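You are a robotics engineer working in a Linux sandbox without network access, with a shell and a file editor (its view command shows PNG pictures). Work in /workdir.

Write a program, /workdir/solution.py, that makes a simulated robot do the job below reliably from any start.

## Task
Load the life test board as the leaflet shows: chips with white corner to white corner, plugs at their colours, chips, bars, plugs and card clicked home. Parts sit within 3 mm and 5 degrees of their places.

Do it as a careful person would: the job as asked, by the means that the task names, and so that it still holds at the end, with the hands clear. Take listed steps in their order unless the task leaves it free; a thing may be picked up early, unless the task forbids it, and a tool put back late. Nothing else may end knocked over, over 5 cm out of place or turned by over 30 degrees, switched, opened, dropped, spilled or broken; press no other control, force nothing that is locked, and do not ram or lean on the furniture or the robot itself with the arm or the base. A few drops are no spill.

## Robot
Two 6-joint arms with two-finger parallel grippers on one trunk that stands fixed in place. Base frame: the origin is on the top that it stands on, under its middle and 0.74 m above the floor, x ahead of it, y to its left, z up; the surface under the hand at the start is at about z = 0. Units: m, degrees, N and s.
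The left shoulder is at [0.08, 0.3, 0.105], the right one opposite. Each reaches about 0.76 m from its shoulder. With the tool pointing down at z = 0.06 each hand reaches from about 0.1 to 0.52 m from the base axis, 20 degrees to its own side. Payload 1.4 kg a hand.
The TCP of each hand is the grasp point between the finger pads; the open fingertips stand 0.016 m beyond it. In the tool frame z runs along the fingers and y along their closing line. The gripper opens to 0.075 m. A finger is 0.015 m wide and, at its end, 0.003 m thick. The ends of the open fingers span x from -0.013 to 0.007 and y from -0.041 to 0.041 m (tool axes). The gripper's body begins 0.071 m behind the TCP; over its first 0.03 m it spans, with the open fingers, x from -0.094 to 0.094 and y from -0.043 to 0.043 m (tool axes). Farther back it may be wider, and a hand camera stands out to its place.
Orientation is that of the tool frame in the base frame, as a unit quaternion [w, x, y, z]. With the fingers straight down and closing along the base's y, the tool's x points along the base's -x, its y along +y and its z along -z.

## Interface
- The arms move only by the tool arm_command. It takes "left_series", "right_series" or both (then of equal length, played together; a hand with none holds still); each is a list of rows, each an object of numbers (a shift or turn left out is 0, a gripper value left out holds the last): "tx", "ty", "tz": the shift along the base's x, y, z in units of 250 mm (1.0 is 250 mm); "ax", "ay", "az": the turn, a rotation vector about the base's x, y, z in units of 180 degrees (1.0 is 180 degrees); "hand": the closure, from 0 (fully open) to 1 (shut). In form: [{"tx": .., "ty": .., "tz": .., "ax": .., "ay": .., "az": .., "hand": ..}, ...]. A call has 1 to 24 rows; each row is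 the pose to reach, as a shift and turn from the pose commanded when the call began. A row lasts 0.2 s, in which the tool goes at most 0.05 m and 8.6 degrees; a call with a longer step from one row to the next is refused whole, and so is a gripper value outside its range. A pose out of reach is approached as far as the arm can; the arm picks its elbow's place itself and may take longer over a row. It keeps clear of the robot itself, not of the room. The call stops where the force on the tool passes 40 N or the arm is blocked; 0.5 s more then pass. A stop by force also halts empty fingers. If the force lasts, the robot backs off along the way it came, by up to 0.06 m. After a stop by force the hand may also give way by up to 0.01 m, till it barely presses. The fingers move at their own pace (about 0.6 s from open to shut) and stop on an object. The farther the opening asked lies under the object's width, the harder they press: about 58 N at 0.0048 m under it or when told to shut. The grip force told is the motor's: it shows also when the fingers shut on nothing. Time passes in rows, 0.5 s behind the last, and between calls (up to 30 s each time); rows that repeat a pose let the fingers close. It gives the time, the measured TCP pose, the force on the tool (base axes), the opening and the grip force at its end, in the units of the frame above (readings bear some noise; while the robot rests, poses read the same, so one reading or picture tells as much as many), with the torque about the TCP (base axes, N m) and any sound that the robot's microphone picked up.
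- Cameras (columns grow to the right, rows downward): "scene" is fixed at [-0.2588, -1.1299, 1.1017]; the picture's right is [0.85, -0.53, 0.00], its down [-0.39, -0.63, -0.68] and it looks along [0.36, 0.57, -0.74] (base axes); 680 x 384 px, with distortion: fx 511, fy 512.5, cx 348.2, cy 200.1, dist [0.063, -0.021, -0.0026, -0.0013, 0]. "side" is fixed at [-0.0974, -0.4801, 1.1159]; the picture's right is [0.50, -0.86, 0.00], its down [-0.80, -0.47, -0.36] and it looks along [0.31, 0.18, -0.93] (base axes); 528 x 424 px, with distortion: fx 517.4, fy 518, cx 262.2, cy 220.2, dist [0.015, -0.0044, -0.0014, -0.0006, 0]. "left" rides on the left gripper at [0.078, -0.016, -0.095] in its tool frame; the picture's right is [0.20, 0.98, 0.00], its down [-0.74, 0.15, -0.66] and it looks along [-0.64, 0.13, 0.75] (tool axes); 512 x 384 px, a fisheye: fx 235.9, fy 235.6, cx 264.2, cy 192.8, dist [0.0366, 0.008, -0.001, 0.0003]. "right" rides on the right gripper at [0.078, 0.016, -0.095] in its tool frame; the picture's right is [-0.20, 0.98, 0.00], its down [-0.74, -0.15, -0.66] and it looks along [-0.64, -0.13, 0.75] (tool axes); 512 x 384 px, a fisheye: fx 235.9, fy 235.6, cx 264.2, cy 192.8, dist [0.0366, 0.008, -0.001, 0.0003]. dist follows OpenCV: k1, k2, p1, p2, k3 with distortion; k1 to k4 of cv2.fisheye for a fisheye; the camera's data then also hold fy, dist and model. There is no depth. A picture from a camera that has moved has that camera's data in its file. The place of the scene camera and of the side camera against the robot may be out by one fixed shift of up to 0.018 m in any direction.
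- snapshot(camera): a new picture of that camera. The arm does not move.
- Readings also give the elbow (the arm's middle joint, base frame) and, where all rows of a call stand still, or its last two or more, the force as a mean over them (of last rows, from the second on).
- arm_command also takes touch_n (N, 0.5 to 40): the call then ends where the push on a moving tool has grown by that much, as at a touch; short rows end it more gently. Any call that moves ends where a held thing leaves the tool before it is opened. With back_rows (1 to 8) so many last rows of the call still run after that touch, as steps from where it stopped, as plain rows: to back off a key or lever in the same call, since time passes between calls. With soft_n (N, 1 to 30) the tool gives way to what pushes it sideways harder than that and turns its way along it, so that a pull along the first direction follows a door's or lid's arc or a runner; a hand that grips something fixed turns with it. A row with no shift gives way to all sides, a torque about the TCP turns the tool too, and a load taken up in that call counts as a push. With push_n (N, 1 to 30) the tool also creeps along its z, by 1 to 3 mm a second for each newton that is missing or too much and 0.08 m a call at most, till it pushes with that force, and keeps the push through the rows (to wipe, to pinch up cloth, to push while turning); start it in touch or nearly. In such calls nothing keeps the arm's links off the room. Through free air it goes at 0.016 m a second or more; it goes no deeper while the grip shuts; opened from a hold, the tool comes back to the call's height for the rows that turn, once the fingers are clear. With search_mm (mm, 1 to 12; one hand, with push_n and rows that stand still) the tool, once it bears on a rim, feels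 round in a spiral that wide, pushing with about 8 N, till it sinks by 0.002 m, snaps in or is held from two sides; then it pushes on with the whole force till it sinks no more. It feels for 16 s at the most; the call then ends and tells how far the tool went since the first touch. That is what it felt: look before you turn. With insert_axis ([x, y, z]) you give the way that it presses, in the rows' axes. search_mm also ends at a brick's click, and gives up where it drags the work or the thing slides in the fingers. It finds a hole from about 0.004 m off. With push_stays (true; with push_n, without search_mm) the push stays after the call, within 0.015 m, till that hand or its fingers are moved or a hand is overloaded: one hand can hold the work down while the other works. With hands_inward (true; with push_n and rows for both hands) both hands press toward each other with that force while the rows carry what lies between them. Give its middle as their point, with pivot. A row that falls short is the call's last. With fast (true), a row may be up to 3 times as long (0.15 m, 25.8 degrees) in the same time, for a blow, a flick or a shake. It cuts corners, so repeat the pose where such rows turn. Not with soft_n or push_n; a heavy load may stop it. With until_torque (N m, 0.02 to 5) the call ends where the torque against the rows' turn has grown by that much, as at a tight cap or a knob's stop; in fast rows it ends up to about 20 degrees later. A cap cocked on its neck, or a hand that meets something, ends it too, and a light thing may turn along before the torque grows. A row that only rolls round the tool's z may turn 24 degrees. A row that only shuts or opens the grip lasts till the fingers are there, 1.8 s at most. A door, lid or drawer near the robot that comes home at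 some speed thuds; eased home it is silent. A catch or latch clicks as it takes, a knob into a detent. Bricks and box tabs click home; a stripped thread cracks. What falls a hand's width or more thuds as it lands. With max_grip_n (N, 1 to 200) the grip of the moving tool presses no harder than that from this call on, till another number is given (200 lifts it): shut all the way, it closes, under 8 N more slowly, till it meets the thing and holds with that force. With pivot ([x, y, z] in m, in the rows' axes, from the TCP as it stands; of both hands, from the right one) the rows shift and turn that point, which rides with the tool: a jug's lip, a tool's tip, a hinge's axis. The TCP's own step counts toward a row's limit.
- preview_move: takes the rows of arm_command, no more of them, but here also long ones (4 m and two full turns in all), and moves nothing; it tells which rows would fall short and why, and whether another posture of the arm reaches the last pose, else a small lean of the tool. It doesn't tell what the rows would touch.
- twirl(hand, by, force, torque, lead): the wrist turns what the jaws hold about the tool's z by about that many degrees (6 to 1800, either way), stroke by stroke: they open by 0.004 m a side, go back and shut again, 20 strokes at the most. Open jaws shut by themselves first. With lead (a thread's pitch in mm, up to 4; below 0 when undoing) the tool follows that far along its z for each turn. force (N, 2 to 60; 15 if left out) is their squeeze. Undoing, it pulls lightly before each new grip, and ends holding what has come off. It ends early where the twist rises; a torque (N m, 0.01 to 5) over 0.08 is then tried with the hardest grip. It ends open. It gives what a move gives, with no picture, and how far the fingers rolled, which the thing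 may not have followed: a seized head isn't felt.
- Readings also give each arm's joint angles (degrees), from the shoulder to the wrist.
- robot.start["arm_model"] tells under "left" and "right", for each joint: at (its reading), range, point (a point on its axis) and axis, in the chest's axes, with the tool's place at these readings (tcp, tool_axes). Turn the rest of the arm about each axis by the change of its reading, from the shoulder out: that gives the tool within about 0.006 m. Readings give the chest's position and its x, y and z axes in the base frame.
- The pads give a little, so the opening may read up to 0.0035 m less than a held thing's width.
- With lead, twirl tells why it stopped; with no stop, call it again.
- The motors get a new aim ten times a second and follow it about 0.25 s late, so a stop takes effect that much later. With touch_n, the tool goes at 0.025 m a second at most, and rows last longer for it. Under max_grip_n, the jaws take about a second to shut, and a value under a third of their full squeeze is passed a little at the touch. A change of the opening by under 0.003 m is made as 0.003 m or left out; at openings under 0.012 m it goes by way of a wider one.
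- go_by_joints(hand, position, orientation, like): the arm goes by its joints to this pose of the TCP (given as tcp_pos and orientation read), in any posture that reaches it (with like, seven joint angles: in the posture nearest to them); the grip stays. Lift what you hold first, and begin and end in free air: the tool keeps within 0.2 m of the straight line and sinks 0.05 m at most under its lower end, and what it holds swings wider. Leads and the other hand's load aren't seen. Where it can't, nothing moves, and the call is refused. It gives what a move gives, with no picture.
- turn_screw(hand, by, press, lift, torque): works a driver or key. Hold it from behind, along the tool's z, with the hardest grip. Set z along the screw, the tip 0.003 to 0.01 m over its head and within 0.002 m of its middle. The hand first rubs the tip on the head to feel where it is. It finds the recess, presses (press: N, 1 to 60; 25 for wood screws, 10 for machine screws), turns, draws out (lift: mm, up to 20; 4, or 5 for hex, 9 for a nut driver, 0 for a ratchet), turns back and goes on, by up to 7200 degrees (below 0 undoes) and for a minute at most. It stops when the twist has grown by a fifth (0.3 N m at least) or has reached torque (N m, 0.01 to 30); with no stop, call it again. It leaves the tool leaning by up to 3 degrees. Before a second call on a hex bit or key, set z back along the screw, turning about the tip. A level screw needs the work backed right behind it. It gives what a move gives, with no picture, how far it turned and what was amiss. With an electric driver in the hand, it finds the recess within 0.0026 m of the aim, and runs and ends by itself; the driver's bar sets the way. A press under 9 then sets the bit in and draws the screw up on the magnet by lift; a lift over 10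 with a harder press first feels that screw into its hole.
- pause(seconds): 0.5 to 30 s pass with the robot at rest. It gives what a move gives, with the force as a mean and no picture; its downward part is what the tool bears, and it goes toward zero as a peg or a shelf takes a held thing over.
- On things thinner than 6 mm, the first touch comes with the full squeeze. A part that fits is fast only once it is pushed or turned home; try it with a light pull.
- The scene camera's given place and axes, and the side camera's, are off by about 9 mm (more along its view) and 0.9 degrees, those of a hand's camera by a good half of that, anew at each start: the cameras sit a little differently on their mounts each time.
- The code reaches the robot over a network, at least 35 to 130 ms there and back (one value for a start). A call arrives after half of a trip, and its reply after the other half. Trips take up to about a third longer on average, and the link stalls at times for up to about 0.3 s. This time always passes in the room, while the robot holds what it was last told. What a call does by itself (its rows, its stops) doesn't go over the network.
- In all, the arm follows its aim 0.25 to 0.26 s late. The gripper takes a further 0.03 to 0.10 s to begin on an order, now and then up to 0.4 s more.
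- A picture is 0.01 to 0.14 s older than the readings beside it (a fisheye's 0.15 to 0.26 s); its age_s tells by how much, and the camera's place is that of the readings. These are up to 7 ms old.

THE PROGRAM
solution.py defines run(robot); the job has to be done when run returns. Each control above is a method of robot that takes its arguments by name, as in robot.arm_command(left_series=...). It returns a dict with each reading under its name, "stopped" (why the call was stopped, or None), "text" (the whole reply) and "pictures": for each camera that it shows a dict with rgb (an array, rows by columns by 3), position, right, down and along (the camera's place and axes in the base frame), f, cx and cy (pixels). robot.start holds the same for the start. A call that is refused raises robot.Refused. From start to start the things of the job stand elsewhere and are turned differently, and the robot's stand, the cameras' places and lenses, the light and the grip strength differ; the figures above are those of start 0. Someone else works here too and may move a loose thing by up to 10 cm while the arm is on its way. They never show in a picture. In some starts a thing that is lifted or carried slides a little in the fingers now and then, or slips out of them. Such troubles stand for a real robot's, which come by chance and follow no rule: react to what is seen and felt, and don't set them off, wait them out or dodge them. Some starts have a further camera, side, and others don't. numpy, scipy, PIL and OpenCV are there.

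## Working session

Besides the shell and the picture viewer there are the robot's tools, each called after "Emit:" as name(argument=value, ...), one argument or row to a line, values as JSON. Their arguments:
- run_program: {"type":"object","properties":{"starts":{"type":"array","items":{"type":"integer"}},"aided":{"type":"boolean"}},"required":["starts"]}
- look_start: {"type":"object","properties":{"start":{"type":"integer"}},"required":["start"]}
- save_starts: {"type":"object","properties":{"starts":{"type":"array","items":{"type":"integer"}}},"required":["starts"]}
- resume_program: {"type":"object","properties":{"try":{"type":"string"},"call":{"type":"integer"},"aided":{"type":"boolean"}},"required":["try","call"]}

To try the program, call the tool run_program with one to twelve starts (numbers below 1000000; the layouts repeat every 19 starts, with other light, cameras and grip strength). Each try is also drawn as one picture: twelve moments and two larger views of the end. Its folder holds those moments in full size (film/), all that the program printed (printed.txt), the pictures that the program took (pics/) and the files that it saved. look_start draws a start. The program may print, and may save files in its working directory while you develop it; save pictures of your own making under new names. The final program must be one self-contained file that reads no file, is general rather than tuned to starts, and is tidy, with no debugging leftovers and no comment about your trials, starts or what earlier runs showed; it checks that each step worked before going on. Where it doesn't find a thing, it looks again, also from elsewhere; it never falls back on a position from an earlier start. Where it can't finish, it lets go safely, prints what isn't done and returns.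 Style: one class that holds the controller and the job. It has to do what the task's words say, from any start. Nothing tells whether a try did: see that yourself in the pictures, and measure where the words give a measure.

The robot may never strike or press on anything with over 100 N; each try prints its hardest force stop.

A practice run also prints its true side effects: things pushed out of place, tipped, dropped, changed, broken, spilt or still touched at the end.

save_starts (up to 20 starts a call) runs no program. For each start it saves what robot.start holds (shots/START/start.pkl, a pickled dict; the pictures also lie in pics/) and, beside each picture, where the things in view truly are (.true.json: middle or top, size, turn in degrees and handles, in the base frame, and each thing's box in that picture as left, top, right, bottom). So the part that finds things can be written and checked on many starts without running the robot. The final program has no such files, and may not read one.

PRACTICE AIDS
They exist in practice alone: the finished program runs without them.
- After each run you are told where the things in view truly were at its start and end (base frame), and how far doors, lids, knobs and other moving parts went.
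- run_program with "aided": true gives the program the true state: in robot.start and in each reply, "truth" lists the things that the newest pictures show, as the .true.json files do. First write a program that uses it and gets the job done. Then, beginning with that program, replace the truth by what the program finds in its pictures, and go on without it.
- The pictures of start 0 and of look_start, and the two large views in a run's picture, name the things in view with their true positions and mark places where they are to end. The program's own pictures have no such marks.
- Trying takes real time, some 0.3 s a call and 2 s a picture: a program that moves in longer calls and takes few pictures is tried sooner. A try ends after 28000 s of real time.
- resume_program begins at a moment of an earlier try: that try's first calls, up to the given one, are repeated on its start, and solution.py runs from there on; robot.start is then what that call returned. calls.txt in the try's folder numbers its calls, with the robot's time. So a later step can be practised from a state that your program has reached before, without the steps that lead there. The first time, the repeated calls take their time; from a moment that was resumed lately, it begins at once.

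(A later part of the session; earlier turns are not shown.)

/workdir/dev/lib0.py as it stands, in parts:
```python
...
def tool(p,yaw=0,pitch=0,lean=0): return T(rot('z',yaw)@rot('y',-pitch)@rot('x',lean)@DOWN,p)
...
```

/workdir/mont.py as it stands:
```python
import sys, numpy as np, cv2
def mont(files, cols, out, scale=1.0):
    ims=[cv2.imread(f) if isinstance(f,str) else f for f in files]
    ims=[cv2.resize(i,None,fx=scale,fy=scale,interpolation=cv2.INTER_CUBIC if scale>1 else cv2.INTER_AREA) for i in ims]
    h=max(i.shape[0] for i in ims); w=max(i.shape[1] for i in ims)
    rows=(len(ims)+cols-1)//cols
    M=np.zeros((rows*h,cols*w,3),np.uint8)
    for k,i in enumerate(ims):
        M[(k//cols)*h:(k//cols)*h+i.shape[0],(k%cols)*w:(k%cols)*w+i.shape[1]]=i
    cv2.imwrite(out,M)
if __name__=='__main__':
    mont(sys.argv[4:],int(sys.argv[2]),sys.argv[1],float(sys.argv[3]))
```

View /workdir/tmp/a.png

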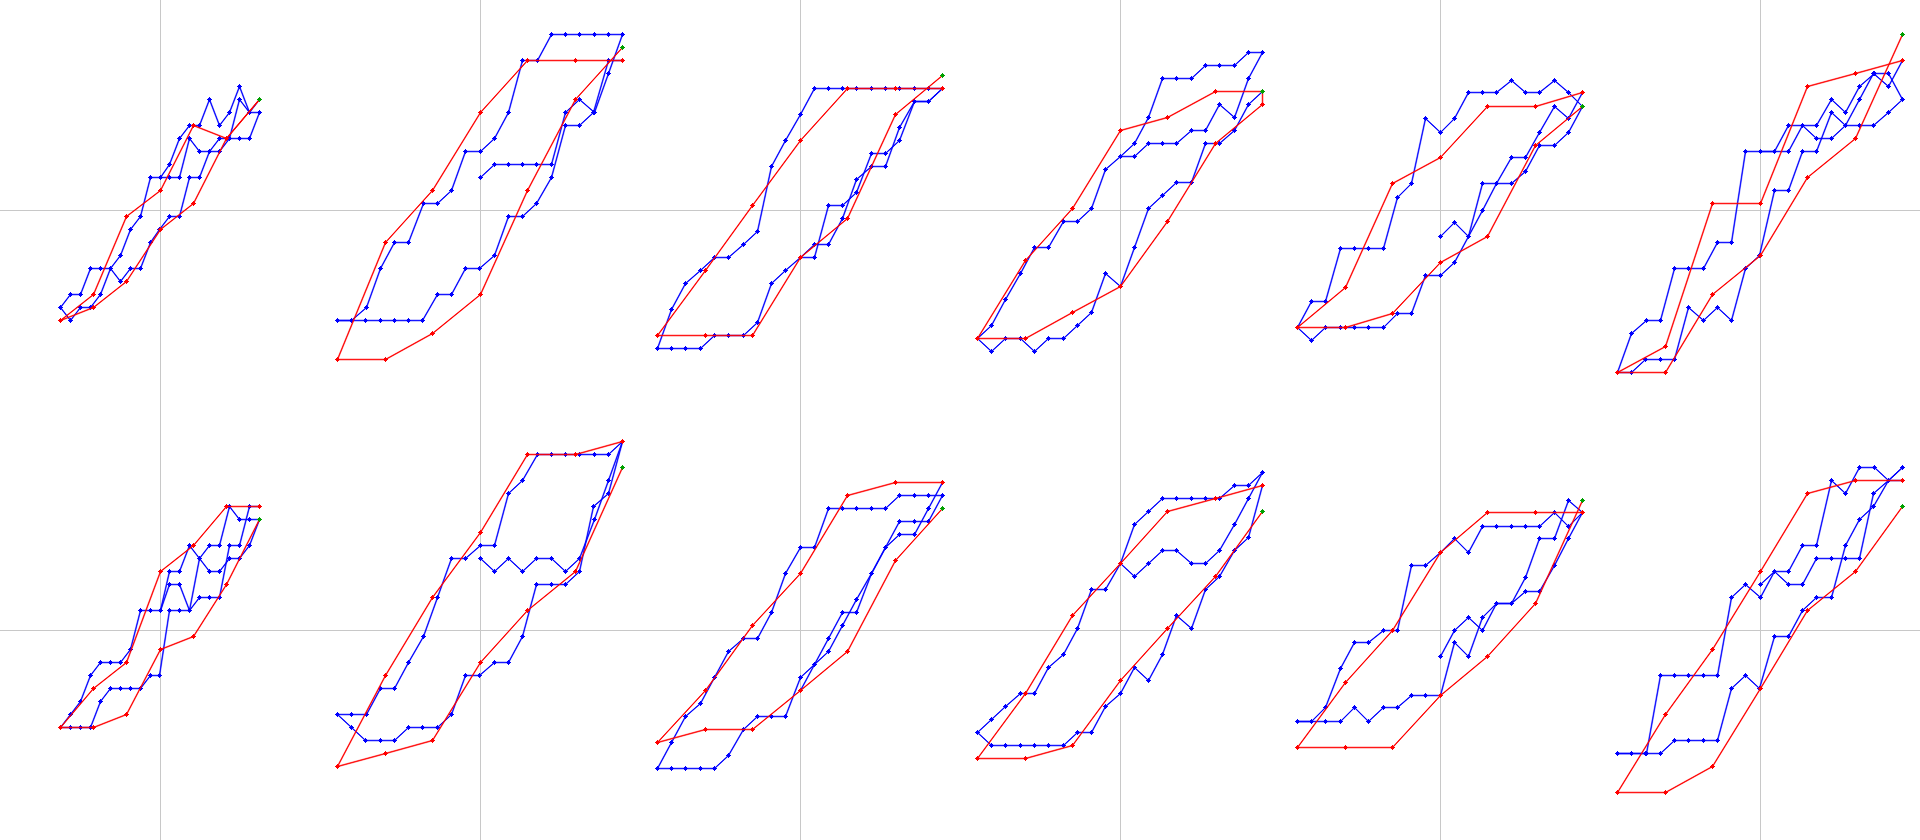

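```bash
cd /workdir && mkdir -p old && cp -r src old/src1 && cat > src/a_geom.py <<'E'
"""Loads the life test board: chips, heat sinks, clamp bars, load plugs and the pattern card.

Every part and the board have a shape model whose edges are fitted to the hand cameras' pictures. A part is
picked, regripped on the table if need be, lined up with its seat in the picture, felt in and pressed home.
Poses are 4 x 4 matrices in metres, angles are degrees, and shapes are given in millimetres.
"""
from functools import lru_cache
from itertools import product
from types import SimpleNamespace as Record

import cv2
import numpy as np
from scipy.optimize import least_squares
from scipy.spatial import ConvexHull
from scipy.spatial.transform import Rotation

MM = 0.001
DEG = np.pi / 180


# ---------------------------------------------------------------- poses, singly or in stacks

def pose(rotation=np.eye(3), position=(0, 0, 0)):
    m = np.zeros(np.broadcast_shapes(np.shape(rotation)[:-2], np.shape(position)[:-1]) + (4, 4))
    m[..., :3, :3], m[..., :3, 3], m[..., 3, 3] = rotation, position, 1
    return m


def shift(x=0.0, y=0.0, z=0.0):
    return pose(position=np.stack(np.broadcast_arrays(x, y, z), -1))


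def turn(axis, degrees):
    i, j = {"x": (1, 2), "y": (2, 0), "z": (0, 1)}[axis]
    angle = np.asarray(degrees) * DEG
    m = np.tile(np.eye(4), angle.shape + (1, 1))
    m[..., i, i] = m[..., j, j] = np.cos(angle)
    m[..., j, i], m[..., i, j] = np.sin(angle), -np.sin(angle)
    return m


def inverse(m):
    back = np.swapaxes(m[..., :3, :3], -1, -2)
    return pose(back, -(back @ m[..., :3, 3:])[..., 0])


def apply(m, points):
    """Points moved by a pose, or by each pose of a stack."""
    moved = np.asarray(points) @ np.swapaxes(m[..., :3, :3], -1, -2)
    return moved + (m[..., None, :3, 3] if np.ndim(points) > 1 else m[..., :3, 3])


def unit(v):
    return v / (np.linalg.norm(v, axis=-1, keepdims=True) + 1e-12)


def from_twist(twist):
    """A pose from a shift and a rotation vector."""
    twist = np.array(twist, float)
    return pose(Rotation.from_rotvec(twist[..., 3:]).as_matrix(), twist[..., :3])


def to_twist(m):
    return np.concatenate([m[..., :3, 3], Rotation.from_matrix(m[..., :3, :3]).as_rotvec()], -1)


def between(first, second, shares):
    """Poses on the straight way from the first to the second."""
    return first @ from_twist(np.multiply.outer(shares, to_twist(inverse(first) @ second)))


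def apart(first, second):
    """The distance and the angle between two poses."""
    twist = to_twist(inverse(first) @ second)
    return np.linalg.norm(twist[..., :3], axis=-1), np.linalg.norm(twist[..., 3:], axis=-1) / DEG


def spread(millimetres, degrees):
    """Standard deviations of a twist."""
    return np.r_[np.broadcast_to(millimetres, 3) * MM, np.broadcast_to(degrees, 3) * DEG]


def combinations(*ranges):
    """One array for each range, which together run through all their combinations."""
    return [values.ravel() for values in np.meshgrid(*ranges, indexing="ij")]


E
cat > src/b_solid.py <<'E'
# ---------------------------------------------------------------- shapes made of convex solids

def loft(first, second, paint):
    """The solid between two outlines with as many corners each."""
    first, second = np.array(first) * MM, np.array(second) * MM
    corners = np.r_[first, second]
    edges = list(zip(second, np.roll(second, -1, 0)))
    if np.abs(second - first).max() > 0.2 * MM:
        edges += list(zip(first, np.roll(first, -1, 0))) + list(zip(first, second))
    rim = np.vstack([np.linspace(a, b, 5) for a, b in edges])
    return Record(planes=np.unique(ConvexHull(corners).equations.round(8), axis=0), paint=paint, corners=corners,
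                  edges=edges, rim=rim)


def prism(outline, bottom, top, paint):
    return loft(*([(x, y, z) for x, y in outline] for z in (bottom, top)), paint)


def box(x, y, width, depth, bottom, top, paint):
    outline = np.array([[-1, -1], [1, -1], [1, 1], [-1, 1]]) * (width / 2, depth / 2) + (x, y)
    return prism(outline, bottom, top, paint)


def disc(x, y, diameter, bottom, top, paint, sides=8):
    angles = (np.arange(sides) + 0.5) * 2 * np.pi / sides
    radius = diameter / (1 + np.cos(np.pi / sides))
    return prism(np.c_[x + radius * np.cos(angles), y + radius * np.sin(angles)], bottom, top, paint)


def corner_mark(x, y, size, height):
    return prism([[x, y], [x + size, y], [x, y + size]], height, height + 0.05, "white")


def walls(x, y, outer, inner, bottom, top, paint):
    """Four walls round a pocket."""
    thick = (np.array(outer) - inner) / 2
    away = (np.array(outer) + inner) / 4
    return [solid for s in (-1, 1) for solid in (
        box(x + s * away[0], y, thick[0], inner[1], bottom, top, paint),
        box(x, y + s * away[1], outer[0], thick[1], bottom, top, paint))]


def shape(solids, spacing):
    """Solids joined for ray casting, with points every `spacing` millimetres along their edges."""
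    points, tangents, owners = [np.zeros((0, 3))], [np.zeros((0, 3))], []
    for index, solid in enumerate(solids):
        for a, b in solid.edges if solid.paint != "hidden" else ():
            count = max(1, int(np.linalg.norm(b - a) / MM / spacing + 0.37))
            points.append(a + np.outer((np.arange(count) + 0.5) / count, b - a))
            tangents.append(np.tile(unit(b - a), (count, 1)))
            owners += [index] * count
    centres = np.array([(s.corners.min(0) + s.corners.max(0)) / 2 for s in solids])
    corners = np.vstack([s.corners for s in solids])
    return Record(solids=solids, points=np.vstack(points), tangents=np.vstack(tangents), owners=np.array(owners),
                  centres=centres, corners=corners, middle=(corners.min(0) + corners.max(0)) / 2,
                  radii=np.array([np.linalg.norm(s.corners - c, axis=1).max() for s, c in zip(solids, centres)]))


def skin(solids, spacing):
    """Points about `spacing` millimetres apart over the faces of solids."""
    points = []
    for solid in solids:
        for a, b, c in solid.corners[ConvexHull(solid.corners).simplices]:
            count = int(max(np.linalg.norm(e) for e in (a - b, b - c, c - a)) / MM / spacing * 2) + 1
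            u, v = (k / count for k in combinations(range(count + 1), range(count + 1)))
            points.append((a + np.outer(u, b - a) + np.outer(v, c - a))[u + v < 1.001])
    corners = np.vstack([solid.corners for solid in solids])
    points = np.vstack(points)
    first = np.unique(np.round(points / MM / spacing), axis=0, return_index=True)[1]
    return np.r_[np.unique(corners, axis=0), points[first]]


def cast(scene, rays):
    """What rays from the camera meet first. `scene` lists (shape, pose in the camera's frame)."""
    count = len(rays)
    hit = Record(depth=np.full(count, np.inf), item=np.full(count, -1), solid=np.full(count, -1),
                 paint=np.full(count, -1), normal=np.zeros((count, 3)))
    for item, (body, place) in enumerate(scene):
        origin, local = -place[:3, 3] @ place[:3, :3], rays @ place[:3, :3]
        towards = body.centres - origin
        near = (towards ** 2).sum(1) - np.maximum(local @ towards.T, 0) ** 2 < body.radii ** 2
        for index in np.flatnonzero(near.any(0)):
            solid, chosen = body.solids[index], np.flatnonzero(near[:, index])
            slope = local[chosen] @ solid.planes[:, :3].T
            slope[np.abs(slope) < 1e-12] = 1e-12
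            reach = -(solid.planes[:, :3] @ origin + solid.planes[:, 3]) / slope
            entering = np.where(slope < 0, reach, -np.inf)
            depth = entering.max(1)
            met = (depth > 0) & (depth < np.where(slope > 0, reach, np.inf).min(1)) & (depth < hit.depth[chosen])
            chosen = chosen[met]
            hit.depth[chosen], hit.item[chosen], hit.solid[chosen] = depth[met], item, index
            hit.paint[chosen] = PAINT_CODES[solid.paint]
            hit.normal[chosen] = solid.planes[entering[met].argmax(1), :3] @ place[:3, :3].T
    return hit


E
cat > src/e_arm.py <<'E'
# ---------------------------------------------------------------- the arms

SHOULDERS = {"left": np.array([0.06, 0.3, 0.105]), "right": np.array([0.06, -0.3, 0.105])}
JOINT_SIGNS = {"left": np.array([-1, 1, 1, 1, -1, -1]), "right": np.ones(6)}
JOINT_RANGE = np.array([[-146, -88, 2, -88, 2, -118], [146, 118, 175, 88, 178, 118]])
JOINT_FRICTION = np.array([0.2, 0.45, 0.38, 0.4, 0.38, 0.32])   # how far a moving joint trails its aim
UPPER_ARM, FOREARM, FOREARM_RISE, WRIST_DROP = 0.264, 0.245, 0.06, 0.074
DOWN = turn("y", 180)
FLANGE = shift(0.0, 0.0, 0.0) @ DOWN @ shift(0.044, 0, 0.1663)


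def links(side, angles):
    """The frames of the elbow, the wrist and the tool."""
    q = np.moveaxis(np.asarray(angles), -1, 0)
    shoulder = shift(*SHOULDERS[side]) @ turn("z", q[0]) @ shift(0.02) @ turn("y", q[1])
    elbow = shoulder @ shift(0, 0, UPPER_ARM) @ turn("y", q[2] - 90)
    wrist = elbow @ shift(FOREARM, 0, FOREARM_RISE) @ turn("y", q[3] - 90)
    return elbow, wrist, wrist @ shift(0, 0, -WRIST_DROP) @ turn("x", 90 - q[4]) @ turn("z", -q[5]) @ FLANGE


def tool_at(side, angles):
    return links(side, angles)[2]


def angles_for(side, tool):
    """The joint angles that give a pose of the tool, and how far they stay from their limits."""
    flange = shift(*-SHOULDERS[side]) @ tool @ inverse(FLANGE)
    swing = np.arctan2(flange[..., 1, 3], flange[..., 0, 3]) / DEG
    m = turn("z", -swing) @ flange
    pitch = np.arctan2(m[..., 0, 2], m[..., 2, 2])
    out, up = m[..., 0, 3] + WRIST_DROP * np.sin(pitch) - 0.02, m[..., 2, 3] + WRIST_DROP * np.cos(pitch)
    lower = np.hypot(FOREARM, FOREARM_RISE)
    bend = np.arccos(np.clip((out ** 2 + up ** 2 - UPPER_ARM ** 2 - lower ** 2) / (2 * UPPER_ARM * lower), -1, 1))
    lift = (np.arctan2(out, up) - np.arctan2(lower * np.sin(bend), UPPER_ARM + lower * np.cos(bend))) / DEG
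    elbow = (bend + np.arctan2(FOREARM_RISE, FOREARM)) / DEG
    angles = np.stack([swing, lift, elbow, pitch / DEG + 180 - lift - elbow,
                       90 + np.arcsin(np.clip(m[..., 1, 2], -1, 1)) / DEG,
                       -np.arctan2(m[..., 1, 0], m[..., 1, 1]) / DEG], -1)
    spare = np.minimum(angles - JOINT_RANGE[0], JOINT_RANGE[1] - angles).min(-1)
    return angles, np.minimum(spare, (bend / DEG - 14) / 2)


def jacobian(side, angles, point=np.eye(4)):
    """Shift and turn in the base's axes of a point that rides with the tool, for a degree of each joint."""
    here = tool_at(side, angles) @ point
    moved = tool_at(side, angles + 0.01 * np.eye(6)) @ point
    turns = Rotation.from_matrix(moved[:, :3, :3] @ here[:3, :3].T).as_rotvec()
    return np.c_[moved[:, :3, 3] - here[:3, 3], turns].T / 0.01


def joint_errors(terms, angles):
    """True minus read joint angles: an offset for each joint, and the sag of four joints under the arm's weight."""
    q = np.moveaxis(angles, -1, 0) * DEG
    pitch, forearm = q[1] + q[2] + q[3] - np.pi, np.sin(q[1] + q[2])
    loads = np.stack([np.sin(q[1]) + 0.6 * forearm - 1, forearm - 1, -np.sin(pitch), -np.cos(q[4])], -1)
    errors = np.zeros(np.shape(angles)) + terms[:6]
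    errors[..., 1:5] += terms[6:] * loads
    return errors


def hand_pose(position, yaw, pitch=0.0):
    """A tool pose: fingers down and camera behind them at no yaw; with pitch the fingers point ahead."""
    return pose(position=position) @ turn("z", yaw) @ turn("y", -np.asarray(pitch)) @ DOWN


E
sed -i 's/^FLANGE = .*/FLANGE = DOWN @ shift(0.044, 0, 0.1663)/' src/e_arm.py
cat > tmp/t.py <<'E'
exec(open('dev/lib0.py').read());ofk,oik=fk,ik
exec(open("pre.py").read())
q=np.array([20,30,80,60,70,40.])
print(ofk('right',q)-tool_at('right',q)); print(np.abs(ofk('left',q)-tool_at('left',q*JOINT_SIGNS['left'])).max())
print(angles_for('left',tool_at('left',np.array([q,q-5]))))
E
python tmp/t.py
```

```text
Traceback (most recent call last):
  File "/workdir/tmp/t.py", line 4, in <module>
    print(ofk('right',q)-tool_at('right',q)); print(np.abs(ofk('left',q)-tool_at('left',q*JOINT_SIGNS['left'])).max())
          ~~~^^^^^^^^^^^
  File "<string>", line 16, in fk
  File "<string>", line 7, in T
ValueError: could not broadcast input array from shape (4,4) into shape (3,3)
```

```bash
cd /workdir && cat > src/c_models.py <<'E'
# ---------------------------------------------------------------- what the things look like

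GAMMA = 2.0
# Each paint has one or more shades: the middle and the width of its tone (see `tone`).
PAINTS = {
    "table": [((-0.05, 0, 0), (0.2, 0.035, 0.05))],
    "green": [((-0.9, -0.6, 0.0), (0.3, 0.2, 0.15)), ((-0.3, -0.3, -0.2), (0.2, 0.08, 0.08))],
    "metal": [((0.05, -0.15, -0.27), (0.25, 0.04, 0.06))],
    "brown": [((-0.65, 0.33, 0.08), (0.3, 0.08, 0.12))],
    "blue": [((-0.6, -0.65, -0.8), (0.5, 0.2, 0.2))],
    "dark": [((-1.2, -0.08, -0.2), (0.35, 0.06, 0.12))],
    "white": [((0.42, -0.08, -0.2), (0.15, 0.035, 0.06))],
    "red": [((-0.5, 0.95, -0.2), (0.3, 0.18, 0.12))],
    "yellow": [((-0.1, 0.13, 0.85), (0.3, 0.07, 0.22))],
    "orange": [((-0.2, 0.55, 0.45), (0.35, 0.09, 0.15))],
    "purple": [((-0.6, 0.1, -0.38), (0.25, 0.06, 0.08))],
}
PAINT_CODES = {name: code for code, name in enumerate(["hidden", "any", *PAINTS], -2)}

PCB = 17.6                      # the circuit board's face over the table
STATIONS = (-80, 0, 80)         # along the board
SOCKET_Y, PLUG_Y, LABEL_Y, SLOT_X, POST_Y, POST_TOP = 16, -51, -66, 134, 35, PCB + 55


def board_shape():
    solids = [box(0, 0, 318, 158, 0, PCB - 1.8, "metal"), box(0, 0, 308, 148, PCB - 1.8, PCB, "green")]
    for x in STATIONS:
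        solids += walls(x, SOCKET_Y, (51.6, 51.6), (35.2, 35.2), PCB, PCB + 9, "brown")
        solids += walls(x, PLUG_Y, (27.6, 15.8), (21.2, 9.2), PCB, PCB + 8, "dark")
        solids += [box(x, SOCKET_Y, 35.2, 35.2, PCB, PCB + 4.5, "brown"),
                   corner_mark(x - 25.8, SOCKET_Y - 25.8, 9.7, PCB + 9), corner_mark(x - 34, SOCKET_Y - 34, 15, PCB),
                   box(x, LABEL_Y, 30, 8, PCB, PCB + 0.05, "any")]
        solids += [disc(x, SOCKET_Y + y, 5.5, PCB, POST_TOP, "hidden") for y in (-POST_Y, POST_Y)]
    return shape(solids + walls(SLOT_X, SOCKET_Y, (13.6, 79.6), (3.2, 61.2), PCB, PCB + 10, "blue"), 3)


def finger_solids(sign, opening):
    """One finger in the tool's frame. Each section: z, back edge, gap, thickness at the front and at the back."""
    sections = [(16, -5.2, 0, 3, 3), (-11.2, -28.5, 0.6, 7.6, 4), (-49.3, -63, 3.4, 23.4, 8), (-60, -90, 3.4, 23.4, 8)]
    rings = [[(x, sign * (opening / 2 + y), z) for x, y in ((7.1, gap), (7.1, front), (edge, back), (edge, gap))]
             for z, edge, gap, front, back in sections]
    return [loft(upper, lower, paint) for lower, upper, paint in zip(rings, rings[1:], ("dark", "dark", "hidden"))]


@lru_cache(maxsize=None)
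def hand_shape(opening):
    """The gripper as its own camera sees it, at an opening in millimetres."""
    return shape(finger_solids(1, opening) + finger_solids(-1, opening) + [box(-42, 0, 100, 130, -130, -60, "hidden")], 2)


BOARD = board_shape()


E
cat > src/m_control.py <<'E'
# ---------------------------------------------------------------- the controller and the job

class Trouble(Exception):
    """A step did not work as it should."""


class BoardLoader:
    def __init__(self, robot):
        self.robot, self.reading = robot, robot.start
        self.arms = [Record(side=side, terms=np.zeros(10), mount=None, aim=None, bias=np.zeros(6), held=None)
                     for side in SHOULDERS]

    # ------------------------------------------------------------ readings and commands

    def read_tool(self, arm):
        w, x, y, z = self.reading[arm.side + "_orientation"]
        return pose(Rotation.from_quat([x, y, z, w]).as_matrix(), self.reading[arm.side + "_tcp_pos"])

    def motor_angles(self, arm):
        """The joint readings, sharpened by the finer reading of the tool's position."""
        tool = self.read_tool(arm)
        angles = np.delete(self.reading[arm.side + "_joint angles"], 2) * JOINT_SIGNS[arm.side]
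        angles = (2 * angles + angles_for(arm.side, tool)[0]) / 3
        slope = jacobian(arm.side, angles)[:3]
        gap = tool[:3, 3] - tool_at(arm.side, angles)[:3, 3]
        return angles + slope.T @ np.linalg.solve(slope @ slope.T + np.eye(3) * (3 * MM) ** 2, gap)

    def angles(self, arm):
        motors = self.motor_angles(arm)
        return motors + joint_errors(arm.terms, motors)

    def tool(self, arm):
        return tool_at(arm.side, self.angles(arm))

    def opening(self, arm):
        return self.reading[arm.side + "_width"] / MM

    def send(self, arm, aims, opening=None, stride=0.035, **options):
        """Runs the motors' aim through the given joint angles, at most `stride` in a row."""
        steps = []
        for before, after in zip([arm.aim, *aims], aims):
            fine = tool_at(arm.side, np.linspace(before, after, 9))
            lengths, turns = apart(fine[:-1], fine[1:])
            count = int(8 * max(lengths.max() / stride, turns.max() / 7.5)) + 1
            steps += list(np.linspace(before, after, count + 1)[1:])
        grip = {} if opening is None else {"hand": float(np.clip(1 - opening / 75, 0, 1))}
        for first in range(0, len(steps), 24):
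            batch, start = np.array(steps[first:first + 24]), tool_at(arm.side, arm.aim)
            tools = tool_at(arm.side, batch)
            moves = np.c_[(tools[:, :3, 3] - start[:3, 3]) / 0.25,
                          Rotation.from_matrix(tools[:, :3, :3] @ start[:3, :3].T).as_rotvec() / np.pi]
            rows = [dict(zip(("tx", "ty", "tz", "ax", "ay", "az"), move), **grip) for move in moves.tolist()]
            self.reading = self.robot.arm_command(**{arm.side + "_series": rows}, **options)
            arm.aim = batch[-1]
            if self.reading["stopped"]:
                arm.aim = self.motor_angles(arm)
                return False
        return True

    def reset_aim(self, arm):
        """Makes the commanded pose known again, in free air."""
        arm.aim = self.motor_angles(arm)
        tool = tool_at(arm.side, arm.aim)
        x, y, z, w = Rotation.from_matrix(tool[:3, :3]).as_quat().tolist()
        self.reading = self.robot.go_by_joints(hand=arm.side, position=tool[:3, 3].tolist(), orientation=[w, x, y, z])


E
cat > dev/e7.py <<'E'
import pickle
def run(robot):
    J=BoardLoader(robot);log=[]
    def snap(a):
        J.reading=robot.pause(seconds=.5)
        r=robot.snapshot(camera=a.side)
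        log.append(dict(cam=a.side,pic=r['pictures'][a.side],truth=r.get('truth'),r={k:v for k,v in J.reading.items() if k not in('pictures','text','truth')}))
    def post(a,sw,r=.19,z=.165,pitch=0,roll=0):
        return angles_for(a.side,hand_pose(np.r_[SHOULDERS[a.side][:2]+r*np.array([np.cos(sw*DEG),np.sin(sw*DEG)]),z],sw+roll,pitch))[0]
    for a in J.arms:
        J.reset_aim(a)
        J.send(a,[post(a,a.aim[0])])
    for a in J.arms:
        s=1 if a.side=='left' else -1
        for sw in(-100,-68,-36,-4,28,60,92):
            J.send(a,[post(a,s*sw,r=.16 if sw<-90 else .19)]);snap(a)
    for c in('scene','side'):
        if c in robot.start['pictures']:
            r=robot.snapshot(camera=c);log.append(dict(cam=c,pic=r['pictures'][c],truth=r.get('truth')))
    pickle.dump((log,{k:v for k,v in robot.start.items()}),open('log.pkl','wb'))
E
cat src/[a-m]_*.py dev/e7.py > solution.py; cat > tmp/t.py <<'E'
exec(open("pre.py").read())
L=pickle.load(open('runs/004_start12/log.pkl','rb'))
for i in (3,35):
    J=BoardLoader(Record(start=L[i]['r']))
    for a in J.arms: print(J.motor_angles(a),L[i]['r'][a.side+'_joint angles'],np.array(apart(J.tool(a),J.read_tool(a))),angles_for(a.side,J.read_tool(a)))
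for r in(.16,.19,.22,.26,.3):
    print(r,[angles_for('right',hand_pose((.06+r,-.3,z),0))[1].round(1) for z in(.14,.15,.165,.18)])
E
python tmp/t.py
```

```text
[-18.131  30.876 103.773  72.179 -17.094  -3.715] [0.6, 25.1, 0.0, 76.2, 79.8, 89.2, 0.6] [  0.102 114.089] (array([-0.522, 25.127, 76.126, 79.885, 90.814, -0.629]), np.float64(8.114967189246215))
[ 55.611  17.749  87.566  74.201  90.203 -34.698] [55.6, 17.8, 0.0, 87.5, 74.2, 90.2, -34.7] [0.    0.063] (array([ 55.62 ,  17.679,  87.648,  74.13 ,  90.217, -34.705]), np.float64(13.869986496814917))
[-46.715  24.441 133.934  60.169 -22.515 -55.069] [21.2, 15.2, 0.0, 105.8, 59.9, 89.9, 58.5] [  0.121 128.042] (array([-21.126,  15.251, 105.785,  59.874,  90.161, -58.466]), np.float64(28.12571250310245))
[-20.428   9.808  92.537  77.036  90.122   1.384] [-20.4, 9.8, 0.0, 92.5, 77.0, 90.1, 1.4] [0.    0.031] (array([-20.427,   9.814,  92.535,  77.048,  90.131,   1.361]), np.float64(10.951996021370704))
0.16 [np.float64(7.2), np.float64(5.0), np.float64(1.7), np.float64(-1.7)]
0.19 [np.float64(8.6), np.float64(6.3), np.float64(2.9), np.float64(-0.4)]
0.22 [np.float64(9.2), np.float64(6.9), np.float64(3.5), np.float64(0.0)]
0.26 [np.float64(8.7), np.float64(6.4), np.float64(3.0), np.float64(-0.6)]
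0.3 [np.float64(6.9), np.float64(4.5), np.float64(0.9), np.float64(-2.9)]
```

```bash
cd /workdir && python - <<'E'
s=open('src/m_control.py').read()
s=s.replace('''        angles = np.delete(self.reading[arm.side + "_joint angles"], 2) * JOINT_SIGNS[arm.side]
''','''        angles = np.delete(self.reading[arm.side + "_joint angles"], 2)
        if arm.side == "left":
            angles = angles * (-1, 1, 1, 1, -1, -1) + (0, 0, 0, 0, 180, 0)
''')
open('src/m_control.py','w').write(s)
s=open('src/e_arm.py').read()
s=s.replace('''JOINT_SIGNS = {"left": np.array([-1, 1, 1, 1, -1, -1]), "right": np.ones(6)}\n''','')
open('src/e_arm.py','w').write(s)
s=open('dev/e7.py').read().replace('z=.165','z=.16')
open('dev/e7.py','w').write(s)
E
python tmp/t.py | head -4;cat src/[a-m]_*.py dev/e7.py > solution.py
```

```text
[-0.545 25.094 76.172 79.837 90.79  -0.606] [0.6, 25.1, 0.0, 76.2, 79.8, 89.2, 0.6] [0.    0.063] (array([-0.522, 25.127, 76.126, 79.885, 90.814, -0.629]), np.float64(8.114967189246215))
[ 55.611  17.749  87.566  74.201  90.203 -34.698] [55.6, 17.8, 0.0, 87.5, 74.2, 90.2, -34.7] [0.    0.063] (array([ 55.62 ,  17.679,  87.648,  74.13 ,  90.217, -34.705]), np.float64(13.869986496814917))
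[-21.158  15.232 105.791  59.876  90.109 -58.49 ] [21.2, 15.2, 0.0, 105.8, 59.9, 89.9, 58.5] [0.    0.054] (array([-21.126,  15.251, 105.785,  59.874,  90.161, -58.466]), np.float64(28.12571250310245))
[-20.428   9.808  92.537  77.036  90.122   1.384] [-20.4, 9.8, 0.0, 92.5, 77.0, 90.1, 1.4] [0.    0.031] (array([-20.427,   9.814,  92.535,  77.048,  90.131,   1.361]), np.float64(10.951996021370704))
```

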